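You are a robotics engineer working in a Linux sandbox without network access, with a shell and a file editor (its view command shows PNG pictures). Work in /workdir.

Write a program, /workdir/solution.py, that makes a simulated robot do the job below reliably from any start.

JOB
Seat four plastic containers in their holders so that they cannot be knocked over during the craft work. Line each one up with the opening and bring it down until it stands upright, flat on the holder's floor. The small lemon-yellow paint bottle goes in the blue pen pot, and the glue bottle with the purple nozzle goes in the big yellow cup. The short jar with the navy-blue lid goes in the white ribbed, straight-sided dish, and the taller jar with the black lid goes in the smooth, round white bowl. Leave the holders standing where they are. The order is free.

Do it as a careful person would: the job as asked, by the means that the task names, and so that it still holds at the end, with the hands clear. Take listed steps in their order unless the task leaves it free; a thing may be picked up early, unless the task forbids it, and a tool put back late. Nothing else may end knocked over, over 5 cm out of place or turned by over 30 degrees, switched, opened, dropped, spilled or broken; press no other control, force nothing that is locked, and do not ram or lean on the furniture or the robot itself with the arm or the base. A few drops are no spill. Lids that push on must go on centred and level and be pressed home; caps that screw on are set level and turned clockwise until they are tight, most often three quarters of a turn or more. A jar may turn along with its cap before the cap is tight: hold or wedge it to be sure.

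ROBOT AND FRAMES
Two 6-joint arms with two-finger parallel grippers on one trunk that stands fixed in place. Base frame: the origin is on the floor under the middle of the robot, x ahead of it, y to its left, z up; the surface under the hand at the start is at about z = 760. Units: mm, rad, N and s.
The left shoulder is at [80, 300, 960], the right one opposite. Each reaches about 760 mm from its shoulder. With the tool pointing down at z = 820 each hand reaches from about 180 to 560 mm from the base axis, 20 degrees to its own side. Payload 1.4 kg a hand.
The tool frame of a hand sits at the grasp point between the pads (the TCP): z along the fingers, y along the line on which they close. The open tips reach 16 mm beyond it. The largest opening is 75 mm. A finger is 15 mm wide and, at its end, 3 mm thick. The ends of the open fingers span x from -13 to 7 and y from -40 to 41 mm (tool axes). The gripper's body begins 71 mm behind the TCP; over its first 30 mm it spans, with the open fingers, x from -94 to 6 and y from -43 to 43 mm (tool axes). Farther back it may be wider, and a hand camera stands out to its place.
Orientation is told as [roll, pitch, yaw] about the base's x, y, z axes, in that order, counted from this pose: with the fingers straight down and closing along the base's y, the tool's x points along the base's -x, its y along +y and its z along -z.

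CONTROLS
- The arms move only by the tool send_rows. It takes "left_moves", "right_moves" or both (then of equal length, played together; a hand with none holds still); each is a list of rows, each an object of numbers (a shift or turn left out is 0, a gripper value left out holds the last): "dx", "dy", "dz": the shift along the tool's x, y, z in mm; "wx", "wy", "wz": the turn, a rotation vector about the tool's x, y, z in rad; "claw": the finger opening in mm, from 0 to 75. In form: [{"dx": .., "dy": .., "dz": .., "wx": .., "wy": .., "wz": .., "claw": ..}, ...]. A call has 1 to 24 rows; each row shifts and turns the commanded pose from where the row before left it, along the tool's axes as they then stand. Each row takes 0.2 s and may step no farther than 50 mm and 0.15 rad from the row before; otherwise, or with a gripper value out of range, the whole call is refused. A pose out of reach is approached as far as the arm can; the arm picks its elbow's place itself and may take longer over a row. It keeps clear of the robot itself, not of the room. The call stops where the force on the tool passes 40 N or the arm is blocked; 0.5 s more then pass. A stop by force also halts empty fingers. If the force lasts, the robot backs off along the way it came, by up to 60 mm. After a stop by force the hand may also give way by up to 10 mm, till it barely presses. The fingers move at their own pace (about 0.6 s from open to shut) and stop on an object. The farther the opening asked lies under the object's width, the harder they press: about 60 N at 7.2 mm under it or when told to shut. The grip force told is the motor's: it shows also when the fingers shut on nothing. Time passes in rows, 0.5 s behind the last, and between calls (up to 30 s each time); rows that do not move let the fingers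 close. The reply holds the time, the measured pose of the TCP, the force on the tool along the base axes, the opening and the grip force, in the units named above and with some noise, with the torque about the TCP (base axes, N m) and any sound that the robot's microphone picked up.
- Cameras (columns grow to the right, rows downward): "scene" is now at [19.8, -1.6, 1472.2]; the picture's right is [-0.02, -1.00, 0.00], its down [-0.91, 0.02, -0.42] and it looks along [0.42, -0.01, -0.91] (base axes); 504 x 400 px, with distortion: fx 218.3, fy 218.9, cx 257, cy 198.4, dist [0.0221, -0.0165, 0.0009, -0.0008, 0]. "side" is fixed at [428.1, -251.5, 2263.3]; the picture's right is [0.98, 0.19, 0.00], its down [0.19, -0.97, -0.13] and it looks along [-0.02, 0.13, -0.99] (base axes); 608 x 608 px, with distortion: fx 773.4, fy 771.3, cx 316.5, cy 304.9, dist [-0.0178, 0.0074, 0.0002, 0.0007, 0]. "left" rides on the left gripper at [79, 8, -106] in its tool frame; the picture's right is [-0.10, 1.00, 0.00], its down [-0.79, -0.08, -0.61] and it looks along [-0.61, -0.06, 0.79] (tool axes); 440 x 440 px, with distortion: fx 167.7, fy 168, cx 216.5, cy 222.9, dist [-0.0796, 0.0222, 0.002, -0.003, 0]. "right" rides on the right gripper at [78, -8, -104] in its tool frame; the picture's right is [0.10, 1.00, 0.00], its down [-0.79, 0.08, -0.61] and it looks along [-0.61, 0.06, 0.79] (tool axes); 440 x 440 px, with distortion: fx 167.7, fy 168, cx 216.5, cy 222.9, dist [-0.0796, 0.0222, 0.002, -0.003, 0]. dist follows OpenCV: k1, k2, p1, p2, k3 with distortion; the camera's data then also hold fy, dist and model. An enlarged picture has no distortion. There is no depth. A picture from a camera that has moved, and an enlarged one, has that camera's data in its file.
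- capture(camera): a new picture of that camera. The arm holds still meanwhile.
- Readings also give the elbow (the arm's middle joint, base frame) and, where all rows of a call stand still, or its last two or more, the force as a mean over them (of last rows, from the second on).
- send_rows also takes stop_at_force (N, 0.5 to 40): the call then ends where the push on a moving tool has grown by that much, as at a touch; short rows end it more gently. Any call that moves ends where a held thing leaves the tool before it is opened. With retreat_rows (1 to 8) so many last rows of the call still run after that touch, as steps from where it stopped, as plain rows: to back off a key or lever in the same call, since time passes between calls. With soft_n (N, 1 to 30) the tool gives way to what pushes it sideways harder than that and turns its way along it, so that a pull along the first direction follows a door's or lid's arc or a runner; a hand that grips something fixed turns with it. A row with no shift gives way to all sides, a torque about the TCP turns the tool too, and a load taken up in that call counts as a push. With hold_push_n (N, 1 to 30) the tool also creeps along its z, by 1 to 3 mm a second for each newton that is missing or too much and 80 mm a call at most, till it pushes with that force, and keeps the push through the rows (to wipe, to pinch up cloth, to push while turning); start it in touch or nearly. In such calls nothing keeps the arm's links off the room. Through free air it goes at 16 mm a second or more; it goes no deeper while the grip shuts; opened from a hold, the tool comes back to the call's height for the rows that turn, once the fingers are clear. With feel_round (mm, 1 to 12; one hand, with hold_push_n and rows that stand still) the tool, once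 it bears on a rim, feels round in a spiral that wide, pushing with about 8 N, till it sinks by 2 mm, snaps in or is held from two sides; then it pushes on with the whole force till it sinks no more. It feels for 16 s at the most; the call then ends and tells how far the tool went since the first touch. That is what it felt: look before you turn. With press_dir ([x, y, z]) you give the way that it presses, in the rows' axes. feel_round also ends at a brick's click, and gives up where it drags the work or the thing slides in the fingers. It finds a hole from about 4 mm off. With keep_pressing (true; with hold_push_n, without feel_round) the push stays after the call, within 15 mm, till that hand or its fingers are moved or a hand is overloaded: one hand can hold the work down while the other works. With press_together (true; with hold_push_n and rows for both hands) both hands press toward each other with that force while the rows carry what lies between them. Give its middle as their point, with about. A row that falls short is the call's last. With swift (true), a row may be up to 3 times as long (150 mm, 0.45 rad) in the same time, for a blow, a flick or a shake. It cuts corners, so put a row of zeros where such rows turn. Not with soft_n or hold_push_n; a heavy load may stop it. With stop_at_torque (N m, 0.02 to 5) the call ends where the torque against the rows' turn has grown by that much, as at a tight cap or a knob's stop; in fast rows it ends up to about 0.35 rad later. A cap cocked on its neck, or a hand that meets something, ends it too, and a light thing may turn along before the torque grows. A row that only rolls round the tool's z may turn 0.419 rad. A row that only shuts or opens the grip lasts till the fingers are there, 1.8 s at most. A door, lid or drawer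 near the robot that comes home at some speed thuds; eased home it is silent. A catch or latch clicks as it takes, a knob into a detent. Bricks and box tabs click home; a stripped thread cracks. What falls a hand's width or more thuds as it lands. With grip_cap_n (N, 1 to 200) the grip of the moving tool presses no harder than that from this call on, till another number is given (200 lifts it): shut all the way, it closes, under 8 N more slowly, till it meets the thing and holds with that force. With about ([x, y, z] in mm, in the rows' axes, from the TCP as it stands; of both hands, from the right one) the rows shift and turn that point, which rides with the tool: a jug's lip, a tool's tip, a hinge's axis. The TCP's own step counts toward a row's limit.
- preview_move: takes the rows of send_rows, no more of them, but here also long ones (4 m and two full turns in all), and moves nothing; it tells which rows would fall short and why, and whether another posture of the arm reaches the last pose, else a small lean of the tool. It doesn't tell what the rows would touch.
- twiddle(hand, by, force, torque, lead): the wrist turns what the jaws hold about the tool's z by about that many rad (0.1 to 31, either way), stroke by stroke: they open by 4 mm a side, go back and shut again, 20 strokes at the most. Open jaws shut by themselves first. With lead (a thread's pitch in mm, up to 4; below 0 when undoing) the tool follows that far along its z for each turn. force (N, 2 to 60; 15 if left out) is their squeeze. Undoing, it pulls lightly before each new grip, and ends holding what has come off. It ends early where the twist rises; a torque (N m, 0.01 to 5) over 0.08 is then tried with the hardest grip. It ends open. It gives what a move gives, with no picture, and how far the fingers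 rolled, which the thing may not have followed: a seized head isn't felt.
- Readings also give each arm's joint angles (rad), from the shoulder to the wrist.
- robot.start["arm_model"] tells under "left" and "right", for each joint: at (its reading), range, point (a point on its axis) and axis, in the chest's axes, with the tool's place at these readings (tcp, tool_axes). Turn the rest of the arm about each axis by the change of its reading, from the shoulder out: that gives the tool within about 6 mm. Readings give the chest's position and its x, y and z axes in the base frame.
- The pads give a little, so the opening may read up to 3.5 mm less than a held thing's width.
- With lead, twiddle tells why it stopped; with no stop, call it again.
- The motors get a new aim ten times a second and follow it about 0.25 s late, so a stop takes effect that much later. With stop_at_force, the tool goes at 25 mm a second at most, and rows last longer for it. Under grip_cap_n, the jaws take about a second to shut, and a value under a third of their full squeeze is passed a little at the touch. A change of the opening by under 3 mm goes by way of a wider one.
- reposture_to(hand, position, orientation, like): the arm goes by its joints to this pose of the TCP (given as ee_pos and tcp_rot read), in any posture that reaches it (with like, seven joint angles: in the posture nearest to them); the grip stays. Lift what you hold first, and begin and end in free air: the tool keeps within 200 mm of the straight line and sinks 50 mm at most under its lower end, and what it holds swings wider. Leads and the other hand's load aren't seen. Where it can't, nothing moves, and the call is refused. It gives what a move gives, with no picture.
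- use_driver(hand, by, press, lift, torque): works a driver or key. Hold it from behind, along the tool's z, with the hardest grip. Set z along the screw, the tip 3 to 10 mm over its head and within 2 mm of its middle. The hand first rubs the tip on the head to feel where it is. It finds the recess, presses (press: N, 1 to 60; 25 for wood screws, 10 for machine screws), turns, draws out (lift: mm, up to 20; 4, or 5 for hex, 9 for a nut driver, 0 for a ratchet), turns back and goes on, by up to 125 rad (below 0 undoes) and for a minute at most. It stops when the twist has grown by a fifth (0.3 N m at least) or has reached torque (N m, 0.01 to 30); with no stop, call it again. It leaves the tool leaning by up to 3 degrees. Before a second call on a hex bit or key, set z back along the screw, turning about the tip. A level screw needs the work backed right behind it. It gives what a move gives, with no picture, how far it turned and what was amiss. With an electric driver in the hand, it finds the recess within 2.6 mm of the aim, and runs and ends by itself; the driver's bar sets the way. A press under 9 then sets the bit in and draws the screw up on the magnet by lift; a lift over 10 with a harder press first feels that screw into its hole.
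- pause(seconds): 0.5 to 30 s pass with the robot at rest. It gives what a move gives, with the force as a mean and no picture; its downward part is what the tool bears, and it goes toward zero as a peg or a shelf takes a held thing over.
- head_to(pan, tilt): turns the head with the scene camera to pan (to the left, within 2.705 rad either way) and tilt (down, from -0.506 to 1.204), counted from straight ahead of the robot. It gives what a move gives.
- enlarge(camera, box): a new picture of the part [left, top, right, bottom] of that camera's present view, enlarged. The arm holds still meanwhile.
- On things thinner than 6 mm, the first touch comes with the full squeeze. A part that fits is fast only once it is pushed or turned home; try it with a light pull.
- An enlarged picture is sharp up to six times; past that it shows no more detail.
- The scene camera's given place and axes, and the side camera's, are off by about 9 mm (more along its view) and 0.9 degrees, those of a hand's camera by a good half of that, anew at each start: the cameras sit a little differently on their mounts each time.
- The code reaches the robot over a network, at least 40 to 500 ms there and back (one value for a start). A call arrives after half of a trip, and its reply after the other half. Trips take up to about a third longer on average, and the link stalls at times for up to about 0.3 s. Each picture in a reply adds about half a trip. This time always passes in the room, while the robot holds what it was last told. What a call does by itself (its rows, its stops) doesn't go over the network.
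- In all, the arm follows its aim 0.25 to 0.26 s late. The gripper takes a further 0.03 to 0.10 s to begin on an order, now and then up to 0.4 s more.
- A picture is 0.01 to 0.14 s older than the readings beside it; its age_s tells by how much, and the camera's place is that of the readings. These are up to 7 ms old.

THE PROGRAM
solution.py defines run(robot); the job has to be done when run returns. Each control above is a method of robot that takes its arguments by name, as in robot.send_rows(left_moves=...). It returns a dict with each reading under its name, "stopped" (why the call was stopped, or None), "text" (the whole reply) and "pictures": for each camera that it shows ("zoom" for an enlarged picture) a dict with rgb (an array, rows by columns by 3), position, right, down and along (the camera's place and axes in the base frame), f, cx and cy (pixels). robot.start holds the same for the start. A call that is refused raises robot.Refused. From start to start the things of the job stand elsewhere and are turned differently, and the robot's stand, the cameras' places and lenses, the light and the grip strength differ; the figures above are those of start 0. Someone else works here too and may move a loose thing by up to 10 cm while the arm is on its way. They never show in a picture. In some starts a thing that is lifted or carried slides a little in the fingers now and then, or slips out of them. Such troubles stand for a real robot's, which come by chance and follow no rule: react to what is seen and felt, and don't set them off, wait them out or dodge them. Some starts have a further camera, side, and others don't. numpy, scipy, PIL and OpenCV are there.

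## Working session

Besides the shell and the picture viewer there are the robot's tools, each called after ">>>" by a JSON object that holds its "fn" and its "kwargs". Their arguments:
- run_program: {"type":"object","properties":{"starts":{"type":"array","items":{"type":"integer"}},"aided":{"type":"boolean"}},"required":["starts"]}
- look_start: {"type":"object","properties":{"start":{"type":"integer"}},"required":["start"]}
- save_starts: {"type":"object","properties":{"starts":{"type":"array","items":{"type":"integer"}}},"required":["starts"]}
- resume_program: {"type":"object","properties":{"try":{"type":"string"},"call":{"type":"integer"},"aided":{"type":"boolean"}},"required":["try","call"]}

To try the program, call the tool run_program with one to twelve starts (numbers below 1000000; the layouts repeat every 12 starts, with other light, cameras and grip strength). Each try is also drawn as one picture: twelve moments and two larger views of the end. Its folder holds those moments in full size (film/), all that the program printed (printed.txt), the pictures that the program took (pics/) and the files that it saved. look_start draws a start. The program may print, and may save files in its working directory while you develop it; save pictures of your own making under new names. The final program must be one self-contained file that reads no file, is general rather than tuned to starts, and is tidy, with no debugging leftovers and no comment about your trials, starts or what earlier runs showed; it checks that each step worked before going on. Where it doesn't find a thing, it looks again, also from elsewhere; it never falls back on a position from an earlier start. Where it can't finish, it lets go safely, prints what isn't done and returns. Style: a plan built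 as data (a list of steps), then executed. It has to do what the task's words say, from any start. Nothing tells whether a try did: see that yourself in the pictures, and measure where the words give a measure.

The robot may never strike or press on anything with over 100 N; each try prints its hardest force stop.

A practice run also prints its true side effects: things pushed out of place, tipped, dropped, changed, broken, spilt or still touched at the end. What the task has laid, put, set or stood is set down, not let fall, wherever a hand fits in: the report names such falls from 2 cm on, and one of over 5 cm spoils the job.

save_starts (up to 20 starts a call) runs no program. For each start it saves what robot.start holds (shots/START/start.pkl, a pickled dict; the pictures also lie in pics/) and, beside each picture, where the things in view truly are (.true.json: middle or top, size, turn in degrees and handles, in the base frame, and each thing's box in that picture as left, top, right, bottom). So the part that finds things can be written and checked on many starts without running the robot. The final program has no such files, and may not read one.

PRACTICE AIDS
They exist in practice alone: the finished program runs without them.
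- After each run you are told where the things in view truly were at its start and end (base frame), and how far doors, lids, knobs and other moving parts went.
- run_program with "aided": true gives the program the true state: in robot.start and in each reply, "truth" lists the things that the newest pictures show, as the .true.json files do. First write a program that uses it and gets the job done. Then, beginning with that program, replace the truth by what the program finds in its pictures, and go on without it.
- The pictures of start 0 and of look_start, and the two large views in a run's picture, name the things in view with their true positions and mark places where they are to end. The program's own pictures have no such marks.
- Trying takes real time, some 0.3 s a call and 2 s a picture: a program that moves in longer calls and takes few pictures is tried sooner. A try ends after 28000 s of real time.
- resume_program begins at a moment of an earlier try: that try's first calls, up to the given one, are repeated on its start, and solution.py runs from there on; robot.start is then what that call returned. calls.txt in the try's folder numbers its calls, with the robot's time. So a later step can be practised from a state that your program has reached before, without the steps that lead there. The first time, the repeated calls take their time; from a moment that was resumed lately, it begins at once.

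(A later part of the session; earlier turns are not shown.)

```bash
cd /workdir/dev && ls -la && wc -l p*.py debug.py && cat mk.sh && cat p0_head.py p1_shapes.py p2_things.py
```

```text
total 97508
drwxr-xr-x  2 agent agent     4096 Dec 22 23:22 .
drwxr-xr-x 10 agent agent     4096 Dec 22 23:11 ..
-rw-r--r--  1 agent agent     1968 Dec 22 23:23 a.txt
-rw-r--r--  1 agent agent      305 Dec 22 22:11 aimat.py
-rw-r--r--  1 agent agent     1945 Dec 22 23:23 b.txt
-rw-r--r--  1 agent agent     2684 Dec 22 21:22 base0.py
-rw-r--r--  1 agent agent     5011 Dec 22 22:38 bundle.py
-rw-r--r--  1 agent agent     1609 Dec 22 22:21 col.py
-rw-r--r--  1 agent agent     2467 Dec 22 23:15 debug.py
-rw-r--r--  1 agent agent      311 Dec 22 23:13 ed.py
-rw-r--r--  1 agent agent  7775588 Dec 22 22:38 f5.pkl
-rw-r--r--  1 agent agent 18042819 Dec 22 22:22 f6.pkl
-rw-r--r--  1 agent agent     1905 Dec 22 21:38 fing.py
-rw-r--r--  1 agent agent 50057485 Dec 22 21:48 fits.pkl
-rw-r--r--  1 agent agent      483 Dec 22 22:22 getfits.py
-rw-r--r--  1 agent agent     1743 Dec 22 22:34 harm.py
-rw-r--r--  1 agent agent     1912 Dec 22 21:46 hough.py
-rw-r--r--  1 agent agent      647 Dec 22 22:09 id1.py
-rw-r--r--  1 agent agent     1450 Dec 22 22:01 jt.py
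-rw-r--r--  1 agent agent     1884 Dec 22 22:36 jt2.py
-rw-r--r--  1 agent agent     1174 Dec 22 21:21 kin0.py
-rw-r--r--  1 agent agent       96 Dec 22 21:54 mk.sh
-rw-r--r--  1 agent agent      441 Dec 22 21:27 mont.py
-rw-r--r--  1 agent agent      589 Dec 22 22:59 ov.py
-rw-r--r--  1 agent agent     3061 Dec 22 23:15 p0_head.py
-rw-r--r--  1 agent agent     5779 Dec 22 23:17 p1_shapes.py
-rw-r--r--  1 agent agent     2589 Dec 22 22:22 p2.bak
-rw-r--r--  1 agent agent     2573 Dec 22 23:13 p2_things.py
-rw-r--r--  1 agent agent    12989 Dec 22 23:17 p3_vision.py
-rw-r--r--  1 agent agent    10370 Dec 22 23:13 p4_survey.py
-rw-r--r--  1 agent agent    16560 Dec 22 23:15 p5_arm.py
-rw-r--r--  1 agent agent     7974 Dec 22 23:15 p6_map.py
-rw-r--r--  1 agent agent     7103 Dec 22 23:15 p7_planner.py
-rw-r--r--  1 agent agent    10458 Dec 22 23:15 p8_job.py
-rw-r--r--  1 agent agent     2044 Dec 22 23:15 p9_plan.py
-rw-r--r--  1 agent agent     2381 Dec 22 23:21 pl.py
-rw-r--r--  1 agent agent     1115 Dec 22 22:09 plot.py
-rw-r--r--  1 agent agent 23737815 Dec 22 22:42 rep.pkl
-rw-r--r--  1 agent agent     2833 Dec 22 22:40 replay.py
-rw-r--r--  1 agent agent      669 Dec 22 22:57 show.py
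-rw-r--r--  1 agent agent     1066 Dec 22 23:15 sv.py
-rw-r--r--  1 agent agent     1284 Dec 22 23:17 t1.py
-rw-r--r--  1 agent agent      860 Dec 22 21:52 t2.py
-rw-r--r--  1 agent agent     1919 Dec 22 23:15 tools.py
   94 p0_head.py
  118 p1_shapes.py
   49 p2_things.py
  248 p3_vision.py
  203 p4_survey.py
  321 p5_arm.py
  156 p6_map.py
  132 p7_planner.py
  220 p8_job.py
   57 p9_plan.py
   40 pl.py
   15 plot.py
   64 debug.py
 1717 total
cd /workdir/dev; cat p[0-9]*.py debug.py > ../solution.py; python3 -m py_compile ../solution.py
"""Seat four containers in their holders.

The head camera maps the table. A hand then takes each container by its lid or cap,
with the tool leaning outward so that the hand's camera sees the work from the side.
Outline models of the things are fitted to that camera's pictures; they tell where the
hand truly is, how the container hangs in the fingers and where the holder stands.
Lengths are in mm, angles in rad, and poses are 4 x 4 matrices.
"""
from collections import Counter, namedtuple
from dataclasses import dataclass, replace
from functools import cached_property

import cv2
import numpy as np
from scipy.spatial.transform import Rotation

TABLE_Z = 760.0
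UP = np.array([0.0, 0.0, 1.0])


# ---------------------------------------------------------------- poses

def pose(position=(0.0, 0.0, 0.0), axes=np.eye(3)):
    result = np.eye(4)
    result[:3, :3], result[:3, 3] = axes, position
    return result


def turn(vector):
    return cv2.Rodrigues(np.array(vector, float))[0]


def turn_between(start, end):
    """The rotation vector, in the axes of start, that leads to the axes of end."""
    return Rotation.from_matrix(start[:3, :3].T @ end[:3, :3]).as_rotvec()


def nudge(step, pivot=(0.0, 0.0, 0.0)):
    """A shift by step[:3] with a turn by step[3:] about the pivot."""
    axes = turn(step[3:])
    return pose(np.add(step[:3], pivot) - axes @ pivot, axes)


def shifted(frame, by):
    return pose(by) @ frame


def inverse(frame):
    return pose(-frame[:3, :3].T @ frame[:3, 3], frame[:3, :3].T)


def apply(frame, points):
    return np.asarray(points) @ frame[:3, :3].T + frame[:3, 3]


def lean(frame):
    """The angle between a thing's axis and the vertical."""
    return float(np.arccos(np.clip(frame[2, 2], -1.0, 1.0)))


def apart(one, other):
    """The distance between two poses as seen from above."""
    return float(np.linalg.norm(one[:2, 3] - other[:2, 3]))


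def displaced(one, other):
    """Whether a thing's axis lies clearly elsewhere in the other pose."""
    ends = [0.0 * UP, 80.0 * UP]
    return np.linalg.norm(apply(one, ends) - apply(other, ends), axis=1).max() > 12.0


def aligned(frame, other):
    """The frame brought by the least turn onto the origin and the z axis of the other."""
    hinge = np.cross(frame[:3, 2], other[:3, 2])
    angle = np.arctan2(np.linalg.norm(hinge), frame[:3, 2] @ other[:3, 2])
    return pose(other[:3, 3], turn(unit(hinge) * angle) @ frame[:3, :3])


def unit(vectors):
    return vectors / (np.linalg.norm(vectors, axis=-1, keepdims=True) + 1e-12)


def along(corners, spacing):
    """Evenly spaced points on a chain of straight lines, and the lines' directions there."""
    corners = np.asarray(corners, float)
    legs = np.diff(corners, axis=0)
    ends = np.r_[0.0, np.cumsum(np.linalg.norm(legs, axis=1))]
    count = max(2, int(ends[-1] / spacing))
    run = (np.arange(count) + 0.5) * ends[-1] / count
    leg = np.searchsorted(ends, run) - 1
    directions = unit(legs)[leg]
    return corners[leg] + directions * (run - ends[leg])[:, None], directions


# ---------------------------------------------------------------- the things

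@dataclass(eq=False)
class Shape:
    """A thing's form about its own z axis, with the origin in the middle of its foot."""
    name: str
    outline: tuple          # (radius, height) up the outside
    rings: tuple            # (radius, height) of the circles that show as edges
    colours: tuple          # (colour, from height, to height)
    slimness: tuple = ((1.0, 0.0),)     # (depth / width, height), for an oval body
    squareness: float = 0.0     # how far an oval body's corners stand out from an ellipse
    bore: float = 0.0       # a holder's inner radius at the rim
    floor: float = 0.0      # the height at which a container stands in a holder
    grip_heights: tuple = ()    # where a container may be gripped, the best first
    weight: float = 0.0     # N

    @property
    def height(self):
        return self.outline[-1][1]

    @property
    def radius(self):
        return max(radius for radius, _ in self.outline)

    @property
    def oval(self):
        return len(self.slimness) > 1

    @property
    def middle(self):
        return UP * self.height / 2

    @cached_property
    def skin(self):
        """Points spread all over the outside."""
        levels = np.vstack([self.outline, along(self.outline, 14.0)[0]])
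        return self.point(levels[:, :1], levels[:, 1:], np.arange(16) * np.pi / 8).reshape(-1, 3)

    def radius_at(self, z):
        radii, heights = zip(*self.outline)
        return np.interp(z, heights, radii)

    def width_at(self, z):
        """The width that pads meet at this height."""
        return 2 * float(self.radius_at(z + np.arange(-6.0, 7.0)).max())

    def slimness_at(self, z):
        ratios, heights = zip(*self.slimness)
        return np.interp(z, heights, ratios)

    def point(self, radius, z, angle):
        slimness = self.slimness_at(z)
        radius = radius * (1 + self.squareness * (1 - slimness) * np.sin(2 * angle) ** 2)
        return np.stack(np.broadcast_arrays(radius * np.cos(angle), radius * slimness * np.sin(angle), z), axis=-1)

    def edges(self, eye, spacing):
        """Points on the edges that are seen from the eye, and the edges' directions."""
        levels, slopes = along(self.outline, spacing)
        angles = np.linspace(0.0, 2 * np.pi, 73)
        skin = self.point(levels[:, :1], levels[:, 1:], angles)
        higher = levels + 0.01 * slopes
        upward = unit(self.point(higher[:, :1], higher[:, 1:], angles) - skin)
        around = unit(self.point(levels[:, :1], levels[:, 1:], angles + 0.001) - skin)
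        facing = np.sum(np.cross(around, upward) * (eye - skin), axis=-1)
        i, j = np.nonzero(facing[:, :-1] * facing[:, 1:] < 0)
        share = (facing[i, j] / (facing[i, j] - facing[i, j + 1]))[:, None]
        points = [skin[i, j] * (1 - share) + skin[i, j + 1] * share]
        directions = [upward[i, j] * (1 - share) + upward[i, j + 1] * share]
        for radius, z in self.rings:
            angles = np.linspace(0.0, 2 * np.pi, int(2 * np.pi * radius / spacing) + 2)[1:]
            points.append(self.point(radius, z, angles))
            directions.append(unit(self.point(radius, z, angles + 0.001) - points[-1]))
        points, directions = np.vstack(points), np.vstack(directions)
        seen = ~self.hides(points, eye, margin=-0.6)
        return points[seen], directions[seen]

    def patch(self, eye, low, high):
        """Points spread over the surface between two heights, as far as the eye sees it."""
        section = [(self.radius_at(z), z) for z in np.linspace(low, min(high, self.height), 8)]
        if high >= self.height:
            section.append((0.8 * self.bore, self.height))
        levels, _ = along(section, (high - low + self.radius) / 120)
        points = self.point(levels[:, 0], levels[:, 1], 2.4 * np.arange(len(levels)))
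        return points[~self.hides(points, eye, margin=-0.3)] * [0.92, 0.92, 1.0]

    def hides(self, points, eye, margin):
        """Which of the points this thing, grown by the margin, hides from the eye."""
        rays = unit(eye - points)
        size = np.hypot(self.height / 2, self.radius) + 3.0
        nearest = np.sum((self.middle - points) * rays, axis=1)
        near = np.linalg.norm(points + rays * nearest[:, None] - self.middle, axis=1) < size
        near &= nearest > -size
        starts, rays, nearest = points[near], rays[near], nearest[near]
        first = np.maximum(nearest - size, 0.0)
        last = np.minimum(nearest + size, np.linalg.norm(eye - starts, axis=1))
        runs = first[:, None] + (last - first)[:, None] * np.linspace(0.1, 1.0, 40) ** 2
        x, y, z = np.moveaxis(starts[:, None] + rays[:, None] * runs[..., None], -1, 0)
        inside = np.hypot(x, y / self.slimness_at(z)) < self.radius_at(z) + margin
        inside &= (z > -margin) & (z < self.height + margin)
        blocked = inside.any(axis=1)
        if self.bore:
            rise = (self.height - starts[:, 2]) / np.maximum(rays[:, 2], 1e-6)
            exits = np.linalg.norm((starts + rays * rise[:, None])[:, :2], axis=1)
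            within = np.linalg.norm(starts[:, :2], axis=1) < self.radius_at(starts[:, 2]) - 1.0
            blocked &= ~(within & (exits < self.bore - margin))
        hidden = np.zeros(len(points), bool)
        hidden[near] = blocked
        return hidden

    def distance(self, points):
        """How far the points are from the thing; a holder is hollow."""
        z = np.clip(points[..., 2], 0.0, self.height)
        gap = np.linalg.norm(points[..., :2], axis=-1) - self.radius_at(z)
        if self.bore:
            gap = np.maximum(gap, np.minimum(-gap - 2.5, z - self.floor))
        return np.hypot(np.maximum(gap, 0.0), points[..., 2] - z)


PAINT_BOTTLE = Shape(
    "lemon-yellow paint bottle",
    outline=((15.4, 0.0), (17.5, 3.4), (17.5, 67.8), (15.9, 73.6), (11.0, 78.4), (12.7, 79.8), (12.3, 96.0)),
    rings=((15.4, 0.0), (17.6, 19.7), (17.7, 61.2), (12.7, 79.8), (12.3, 96.0)),
    colours=(("white", 21, 57), ("yellow", 62, 76), ("white", 81, 96)),
    grip_heights=(89.0, 55.0), weight=1.0)
GLUE_BOTTLE = Shape(
    "glue bottle",
    outline=((32.5, 0.0), (33.8, 3.5), (33.6, 89.9), (31.8, 99.2), (24.5, 110.1), (14.4, 124.9), (14.0, 132.4), (14.4, 132.7), (14.3, 147.9), (7.3, 150.6), (3.2, 174.6)),
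    rings=((32.5, 0.0), (14.4, 132.7), (14.3, 147.9), (3.2, 174.6)),
    colours=(("white", 108, 130), ("purple", 136, 175)),
    slimness=((0.63, 100.0), (0.68, 113.0), (0.98, 126.0), (1.00, 134.0)),
    squareness=0.22, grip_heights=(139.0,), weight=3.1)
SHORT_JAR = Shape(
    "jar with the navy-blue lid",
    outline=((27.7, 0.0), (29.0, 2.3), (28.7, 34.7), (24.2, 46.2), (28.2, 46.6), (27.8, 59.0)),
    rings=((27.7, 0.0), (28.2, 46.6), (27.8, 59.0)),
    colours=(("white", 2, 40), ("navy", 49, 59)),
    grip_heights=(46.0, 53.0, 20.0), weight=1.7)
TALL_JAR = Shape(
    "jar with the black lid",
    outline=((30.6, 0.0), (34.1, 5.0), (34.3, 66.2), (29.2, 78.5), (31.3, 79.2), (30.9, 91.1)),
    rings=((30.6, 0.0), (31.3, 79.2), (30.9, 91.1)),
    colours=(("white", 2, 70), ("black", 81, 91)),
    grip_heights=(85.0, 22.0), weight=2.9)
PEN_POT = Shape(
    "blue pen pot",
    outline=((38.1, 0.0), (38.7, 2.2), (38.7, 97.9)),
    rings=((38.1, 0.0), (38.7, 97.9), (36.8, 98.9)),
    colours=(("blue", 15, 98),), bore=36.8, floor=4.0)
YELLOW_CUP = Shape(
    "yellow cup",
    outline=((32.9, 0.0), (34.9, 34.2), (35.9, 36.3), (54.9, 148.3), (57.0, 149.5), (56.6, 150.9)),
    rings=((32.9, 0.0), (35.9, 36.3), (57.0, 149.5), (52.6, 146.6)),
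    colours=(("yellow", 5, 151),), bore=52.6, floor=36.0)
RIBBED_DISH = Shape(
    "ribbed dish",
    outline=((41.2, 0.0), (43.0, 4.5), (43.6, 37.8), (45.0, 41.4), (43.3, 45.3)),
    rings=((41.2, 0.0), (43.3, 45.3), (40.7, 47.2)),
    colours=(("white", 10, 46),), bore=40.7, floor=8.0)
ROUND_BOWL = Shape(
    "round bowl",
    outline=((23.0, 0.0), (25.4, 4.5), (37.8, 14.1), (47.7, 26.5), (53.5, 40.8), (54.1, 49.9)),
    rings=((54.1, 49.9), (51.8, 51.1), (22.7, 9.6)),
    colours=(("white", 30, 50),), bore=51.8, floor=14.0)
THINGS = (PAINT_BOTTLE, GLUE_BOTTLE, SHORT_JAR, TALL_JAR, PEN_POT, YELLOW_CUP, RIBBED_DISH, ROUND_BOWL)
HOLDER_OF = {GLUE_BOTTLE: YELLOW_CUP, PAINT_BOTTLE: PEN_POT, TALL_JAR: ROUND_BOWL, SHORT_JAR: RIBBED_DISH}
```

```bash
cd /workdir/dev && cat p3_vision.py
```

```text
# ---------------------------------------------------------------- pictures

def ramp(values, zero, one):
    return np.clip((values - zero) / (one - zero), 0.0, 1.0)


def sample(image, pixels):
    """The image's values at a two-dimensional array of pixel positions."""
    return cv2.remap(image, pixels.astype(np.float32), None, cv2.INTER_LINEAR)


def camera_pose(shot):
    axes = np.array([shot["right"], shot["down"], shot["along"]]).T
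    return pose(shot["position"], Rotation.from_matrix(axes).as_matrix())


class Picture:
    """An undistorted picture with its maps of edges and colours."""
    WAYS = 8
    COLOURS = ("yellow", "blue", "purple", "navy", "black", "white")

    def __init__(self, shot):
        self.f, self.centre = shot["f"], np.array([shot["cx"], shot["cy"]])
        self.camera = camera_pose(shot)
        self.rgb = self.balanced(cv2.GaussianBlur(shot["rgb"].astype(np.float32), (0, 0), 0.8))
        self.slope_x = cv2.Sobel(self.rgb, -1, 1, 0, scale=1 / 8)
        self.slope_y = cv2.Sobel(self.rgb, -1, 0, 1, scale=1 / 8)
        self.grain = 0.008 + 2.5 * float(np.percentile(np.linalg.norm(self.slope_x, axis=2), 30))
        self.free = np.zeros(self.rgb.shape[:2], np.uint8)
        self.free[3:-3, 3:-3] = 1
        self.maps = {}

    @staticmethod
    def balanced(rgb):
        """The picture scaled so that the white table reads one in each channel."""
        pixels = rgb[::4, ::4].reshape(-1, 3) + 1.0
        white = np.ones(3, np.float32)
        for tint in (0.3, 0.12):
            relative = pixels / white
            pale = pixels[relative.min(axis=1) > (1 - tint) * relative.max(axis=1)]
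            if len(pale):
                brightness = pale.sum(axis=1)
                white = np.median(pale[brightness >= np.median(brightness)], axis=0)
        return rgb / white

    def project(self, points):
        return self.centre + self.f * points[..., :2] / np.maximum(points[..., 2:], 1.0)

    def index(self, points):
        """The rows and columns of points given in the camera's frame."""
        pixels = np.rint(self.project(points)).astype(int)
        rows, columns = self.free.shape
        return np.clip(pixels[..., 1], 0, rows - 1), np.clip(pixels[..., 0], 0, columns - 1)

    def shows(self, points):
        return (self.free[self.index(points)] > 0) & (points[..., 2] > 30.0)

    def normals(self, points, directions):
        tangents = unit(self.project(points + 0.1 * directions) - self.project(points))
        return tangents[:, ::-1] * [-1.0, 1.0]

    @staticmethod
    def contrast(slope_x, slope_y, normal_x, normal_y):
        """The strength of an edge with the given normal."""
        across = np.linalg.norm(slope_x * normal_x + slope_y * normal_y, axis=-1)
        lengthwise = np.linalg.norm(slope_y * normal_x - slope_x * normal_y, axis=-1)
        return across, np.maximum(across - 1.5 * lengthwise, 0.0)

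    def belief(self, contrast):
        return contrast ** 2 / (contrast ** 2 + self.grain ** 2)

    def colour_maps(self):
        red, green, blue = np.moveaxis(cv2.GaussianBlur(self.rgb, (0, 0), 1.0) + 0.02, -1, 0)
        most = np.maximum(np.maximum(red, green), blue)
        tint = 1 - np.minimum(np.minimum(red, green), blue) / most
        return [ramp(blue / green, 0.72, 0.55) * ramp(green / red, 0.55, 0.68) * ramp(green / red, 1.2, 1.05),
                ramp(red / blue, 0.86, 0.74) * ramp(green / red, 1.1, 1.24),
                ramp(green / blue, 0.75, 0.62) * ramp(green / red, 0.95, 0.82),
                ramp(green / blue, 0.92, 0.8) * ramp(abs(green / red - 1.1), 0.35, 0.2) * ramp(red, 0.6, 0.45),
                ramp(most, 0.5, 0.36) * ramp(tint, 0.3, 0.18),
                ramp(most, 0.28, 0.42) * ramp(tint, 0.26, 0.16)]

    def evidence(self, blur):
        """A stack of maps: one for each way that an edge may run, then one for each colour."""
        if not self.maps:
            angles = np.arange(self.WAYS, dtype=np.float32) * np.pi / self.WAYS
            edges = [self.belief(self.contrast(self.slope_x, self.slope_y, np.cos(a), np.sin(a))[1])
                     for a in angles]
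            self.maps[0] = np.array(edges + self.colour_maps(), np.float32) * self.free
        if blur not in self.maps:
            disc = cv2.getStructuringElement(cv2.MORPH_ELLIPSE, (blur | 1, blur | 1))
            layers = [cv2.dilate(layer, disc) for layer in self.maps[0][:self.WAYS]]
            clutter = cv2.GaussianBlur(np.mean(layers, axis=0), (0, 0), 2 + blur)
            layers = [layer - 0.6 * clutter for layer in layers] + list(self.maps[0][self.WAYS:])
            self.maps[blur] = np.array([cv2.GaussianBlur(layer, (0, 0), blur / 2) * self.free
                                        for layer in layers])
        return self.maps[blur]

    def colour(self, name, blur):
        return self.evidence(blur)[self.WAYS + self.COLOURS.index(name)]

    def nearest_edges(self, pixels, normals, reach):
        """How far along each normal the likeliest edge lies, and how clear it is."""
        steps = np.arange(-reach - 0.5, reach + 0.75, 0.5)
        line = pixels[:, None] + normals[:, None] * steps[:, None]
        beside = (normals[:, ::-1] * [-1.5, 1.5])[:, None]
        slopes = [sum(sample(slope, line + side * beside) for side in (-1, 0, 1)) / 3
                  for slope in (self.slope_x, self.slope_y)]
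        strength, contrast = self.contrast(*slopes, normals[:, :1, None], normals[:, 1:, None])
        before, here, after = strength[:, :-2], strength[:, 1:-1], strength[:, 2:]
        clear = self.belief(contrast[:, 1:-1]) * (here >= before) * (here > after)
        merit = clear * here ** 0.3 * np.exp(-(steps[1:-1] / reach) ** 2)
        best = np.arange(len(pixels)), merit.argmax(axis=1)
        bend = np.maximum(2 * here[best] - before[best] - after[best], 1e-6)
        fraction = np.clip((after[best] - before[best]) / (2 * bend), -0.5, 0.5)
        return steps[1:-1][best[1]] + 0.5 * fraction, clear[best]


# ---------------------------------------------------------------- fitting outlines
# A scene is a dict of shapes with their poses in a camera's frame.

FOUND = 0.42            # the least share of a thing's outline that must show for it to count as seen
EDGE_WEIGHT = 0.15      # low, because neighbouring edge points err together


def in_sight(picture, scene, shape, points, whole=False):
    """Which points of a shape are not behind another shape and, unless whole, in the picture."""
    points = apply(scene[shape], points)
    seen = picture.shows(points) | whole
    for other, frame in scene.items():
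        if other is not shape and seen.any():
            back = inverse(frame)
            seen[seen] = ~other.hides(apply(back, points[seen]), back[:3, 3], margin=1.5)
    return seen


def visible_edges(picture, scene, shape, pixels_apart, whole=False):
    eye = inverse(scene[shape])[:3, 3]
    spacing = pixels_apart * np.linalg.norm(eye - shape.middle) / picture.f
    points, directions = shape.edges(eye, max(spacing, 1.0))
    seen = in_sight(picture, scene, shape, points, whole)
    return points[seen], directions[seen]


class Template:
    """What some shapes of a scene should look like: points, each with its map and weight."""

    def __init__(self, picture, scene, shapes, whole=False, colouring=0.15):
        self.picture = picture
        points, layers, weights = [np.zeros((0, 3))], [np.zeros(0, int)], [np.zeros(0)]
        for shape in shapes:
            frame = scene[shape]
            edge, directions = visible_edges(picture, scene, shape, 5, whole)
            edge = apply(frame, edge)
            normals = picture.normals(edge, directions @ frame[:3, :3].T)
            ways = np.rint(np.arctan2(normals[:, 1], normals[:, 0]) * picture.WAYS / np.pi)
            points.append(edge)
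            layers.append(ways.astype(int) % picture.WAYS)
            weights.append(np.ones(len(edge)))
            for colour, low, high in shape.colours:
                patch = shape.patch(inverse(frame)[:3, 3], low, high)[::2]
                patch = patch[in_sight(picture, scene, shape, patch, whole)]
                share = colouring * (0.3 if colour == "white" else 0.7) / len(shape.colours)
                points.append(apply(frame, patch))
                layers.append(np.full(len(patch), picture.WAYS + picture.COLOURS.index(colour)))
                weights.append(np.full(len(patch), share * len(edge) / max(len(patch), 10)))
        self.points, self.layers = np.vstack(points).astype(np.float32), np.concatenate(layers)
        self.weights = np.concatenate(weights) / (np.concatenate(weights).sum() + 10.0)

    def scores(self, moves, blur):
        """How well the template matches after each move (poses in the camera's frame)."""
        moves = moves.astype(np.float32)
        points = self.points @ moves[:, :3, :3].transpose(0, 2, 1) + moves[:, None, :3, 3]
        return self.picture.evidence(blur)[(self.layers, *self.picture.index(points))] @ self.weights

    def search(self, about, spread):
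        """The best matching step (see nudge) in the frame about, with the given spread."""
        random = np.random.default_rng(0)
        steps = random.normal(size=(2000, 6)) * random.uniform(0.2, 1.4, (2000, 1))
        for blur, jitter in ((16, 0.35), (8, 0.25), (8, 0.15), (4, 0.1), (4, 0.06), (2, 0.03), (2, 0.0)):
            moves = np.tile(np.eye(4), (len(steps), 1, 1))
            moves[:, :3, :3] = Rotation.from_rotvec(steps[:, 3:] * spread[3:]).as_matrix()
            moves[:, :3, 3] = steps[:, :3] * spread[:3]
            scores = self.scores(about @ moves @ inverse(about), blur) - 0.002 * np.sum(steps ** 2, axis=1)
            best = steps[np.argsort(-scores)[:30]]
            scatter = random.normal(size=(600, 6)) * random.uniform(0.2, 1.4, (600, 1))
            steps = np.vstack([best, np.tile(best, (20, 1)) + jitter * scatter])
        return steps[0] * spread


@dataclass
class Fit:
    values: np.ndarray      # the fitted parameters
    support: dict           # for each shape in view, the share of its outline that was found
    count: int              # the number of edge points in view


def fit(picture, scene_of, spread, start=None, shapes=None):
    """Adjust the parameters of scene_of, expected within spread of zero, to the picture's edges."""
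    free = spread > 0.0
    scales = np.diag(spread)[free]
    values = np.zeros(len(scales)) if start is None else start[free] / spread[free]
    for reach in (6, 4, 3, 2, 2):
        scene = scene_of(values @ scales)
        varied = [scene_of(values @ scales + step) for step in 0.001 * scales]
        found = {}
        for shape in scene if shapes is None else shapes:
            frame = scene[shape]
            points, directions = visible_edges(picture, scene, shape, 3)
            if len(points) >= 15:
                pixels = picture.project(apply(frame, points))
                normals = picture.normals(apply(frame, points), directions @ frame[:3, :3].T)
                moved = np.array([picture.project(apply(other[shape], points)) for other in varied])
                rates = np.sum((moved - pixels) * normals, axis=-1).T / 0.001
                found[shape] = (rates, *picture.nearest_edges(pixels, normals, reach))
        if not found:
            return Fit(values @ scales, {}, 0)
        rates, offsets, clear = (np.concatenate(part) for part in zip(*found.values()))
        step = np.zeros(len(scales))
        for _ in range(6):
            misses = (offsets - rates @ step) / (0.6 * reach)
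            weighted = EDGE_WEIGHT * rates.T * clear / (1 + misses ** 2) ** 2
            stiffness = weighted @ rates + np.eye(len(scales))
            step = np.linalg.solve(stiffness, weighted @ offsets - values)
        values = values + step
    support = {shape: float(np.mean(clear * np.exp(-(offsets - rates @ step) ** 2 / 2)))
               for shape, (rates, offsets, clear) in found.items()}
    return Fit(values @ scales, support, len(offsets))


def track(picture, scene, shape, about, spread):
    """The pose of a thing that may have shifted by about spread in the frame about, or None.

    A thing that is too much hidden to tell is taken to have stayed.
    """
    def scene_of(step):
        return {**scene, shape: about @ nudge(step) @ inverse(about) @ scene[shape]}

    stayed = fit(picture, scene_of, spread / 6, shapes=[shape])
    if stayed.count < 25:
        return scene[shape]
    moved = fit(picture, scene_of, spread, Template(picture, scene, [shape]).search(about, spread), [shape])
    gain = moved.support.get(shape, 0.0) - stayed.support[shape]
    result = moved if gain > 0.1 + 8 / stayed.count or stayed.support[shape] <= FOUND else stayed
    trace("  track", "slid" if result is moved else "stay", result.values[:3], np.degrees(result.values[3:]), result.support, stayed.support, stayed.count)
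    return scene_of(result.values)[shape] if result.support.get(shape, 0.0) > FOUND else None
```

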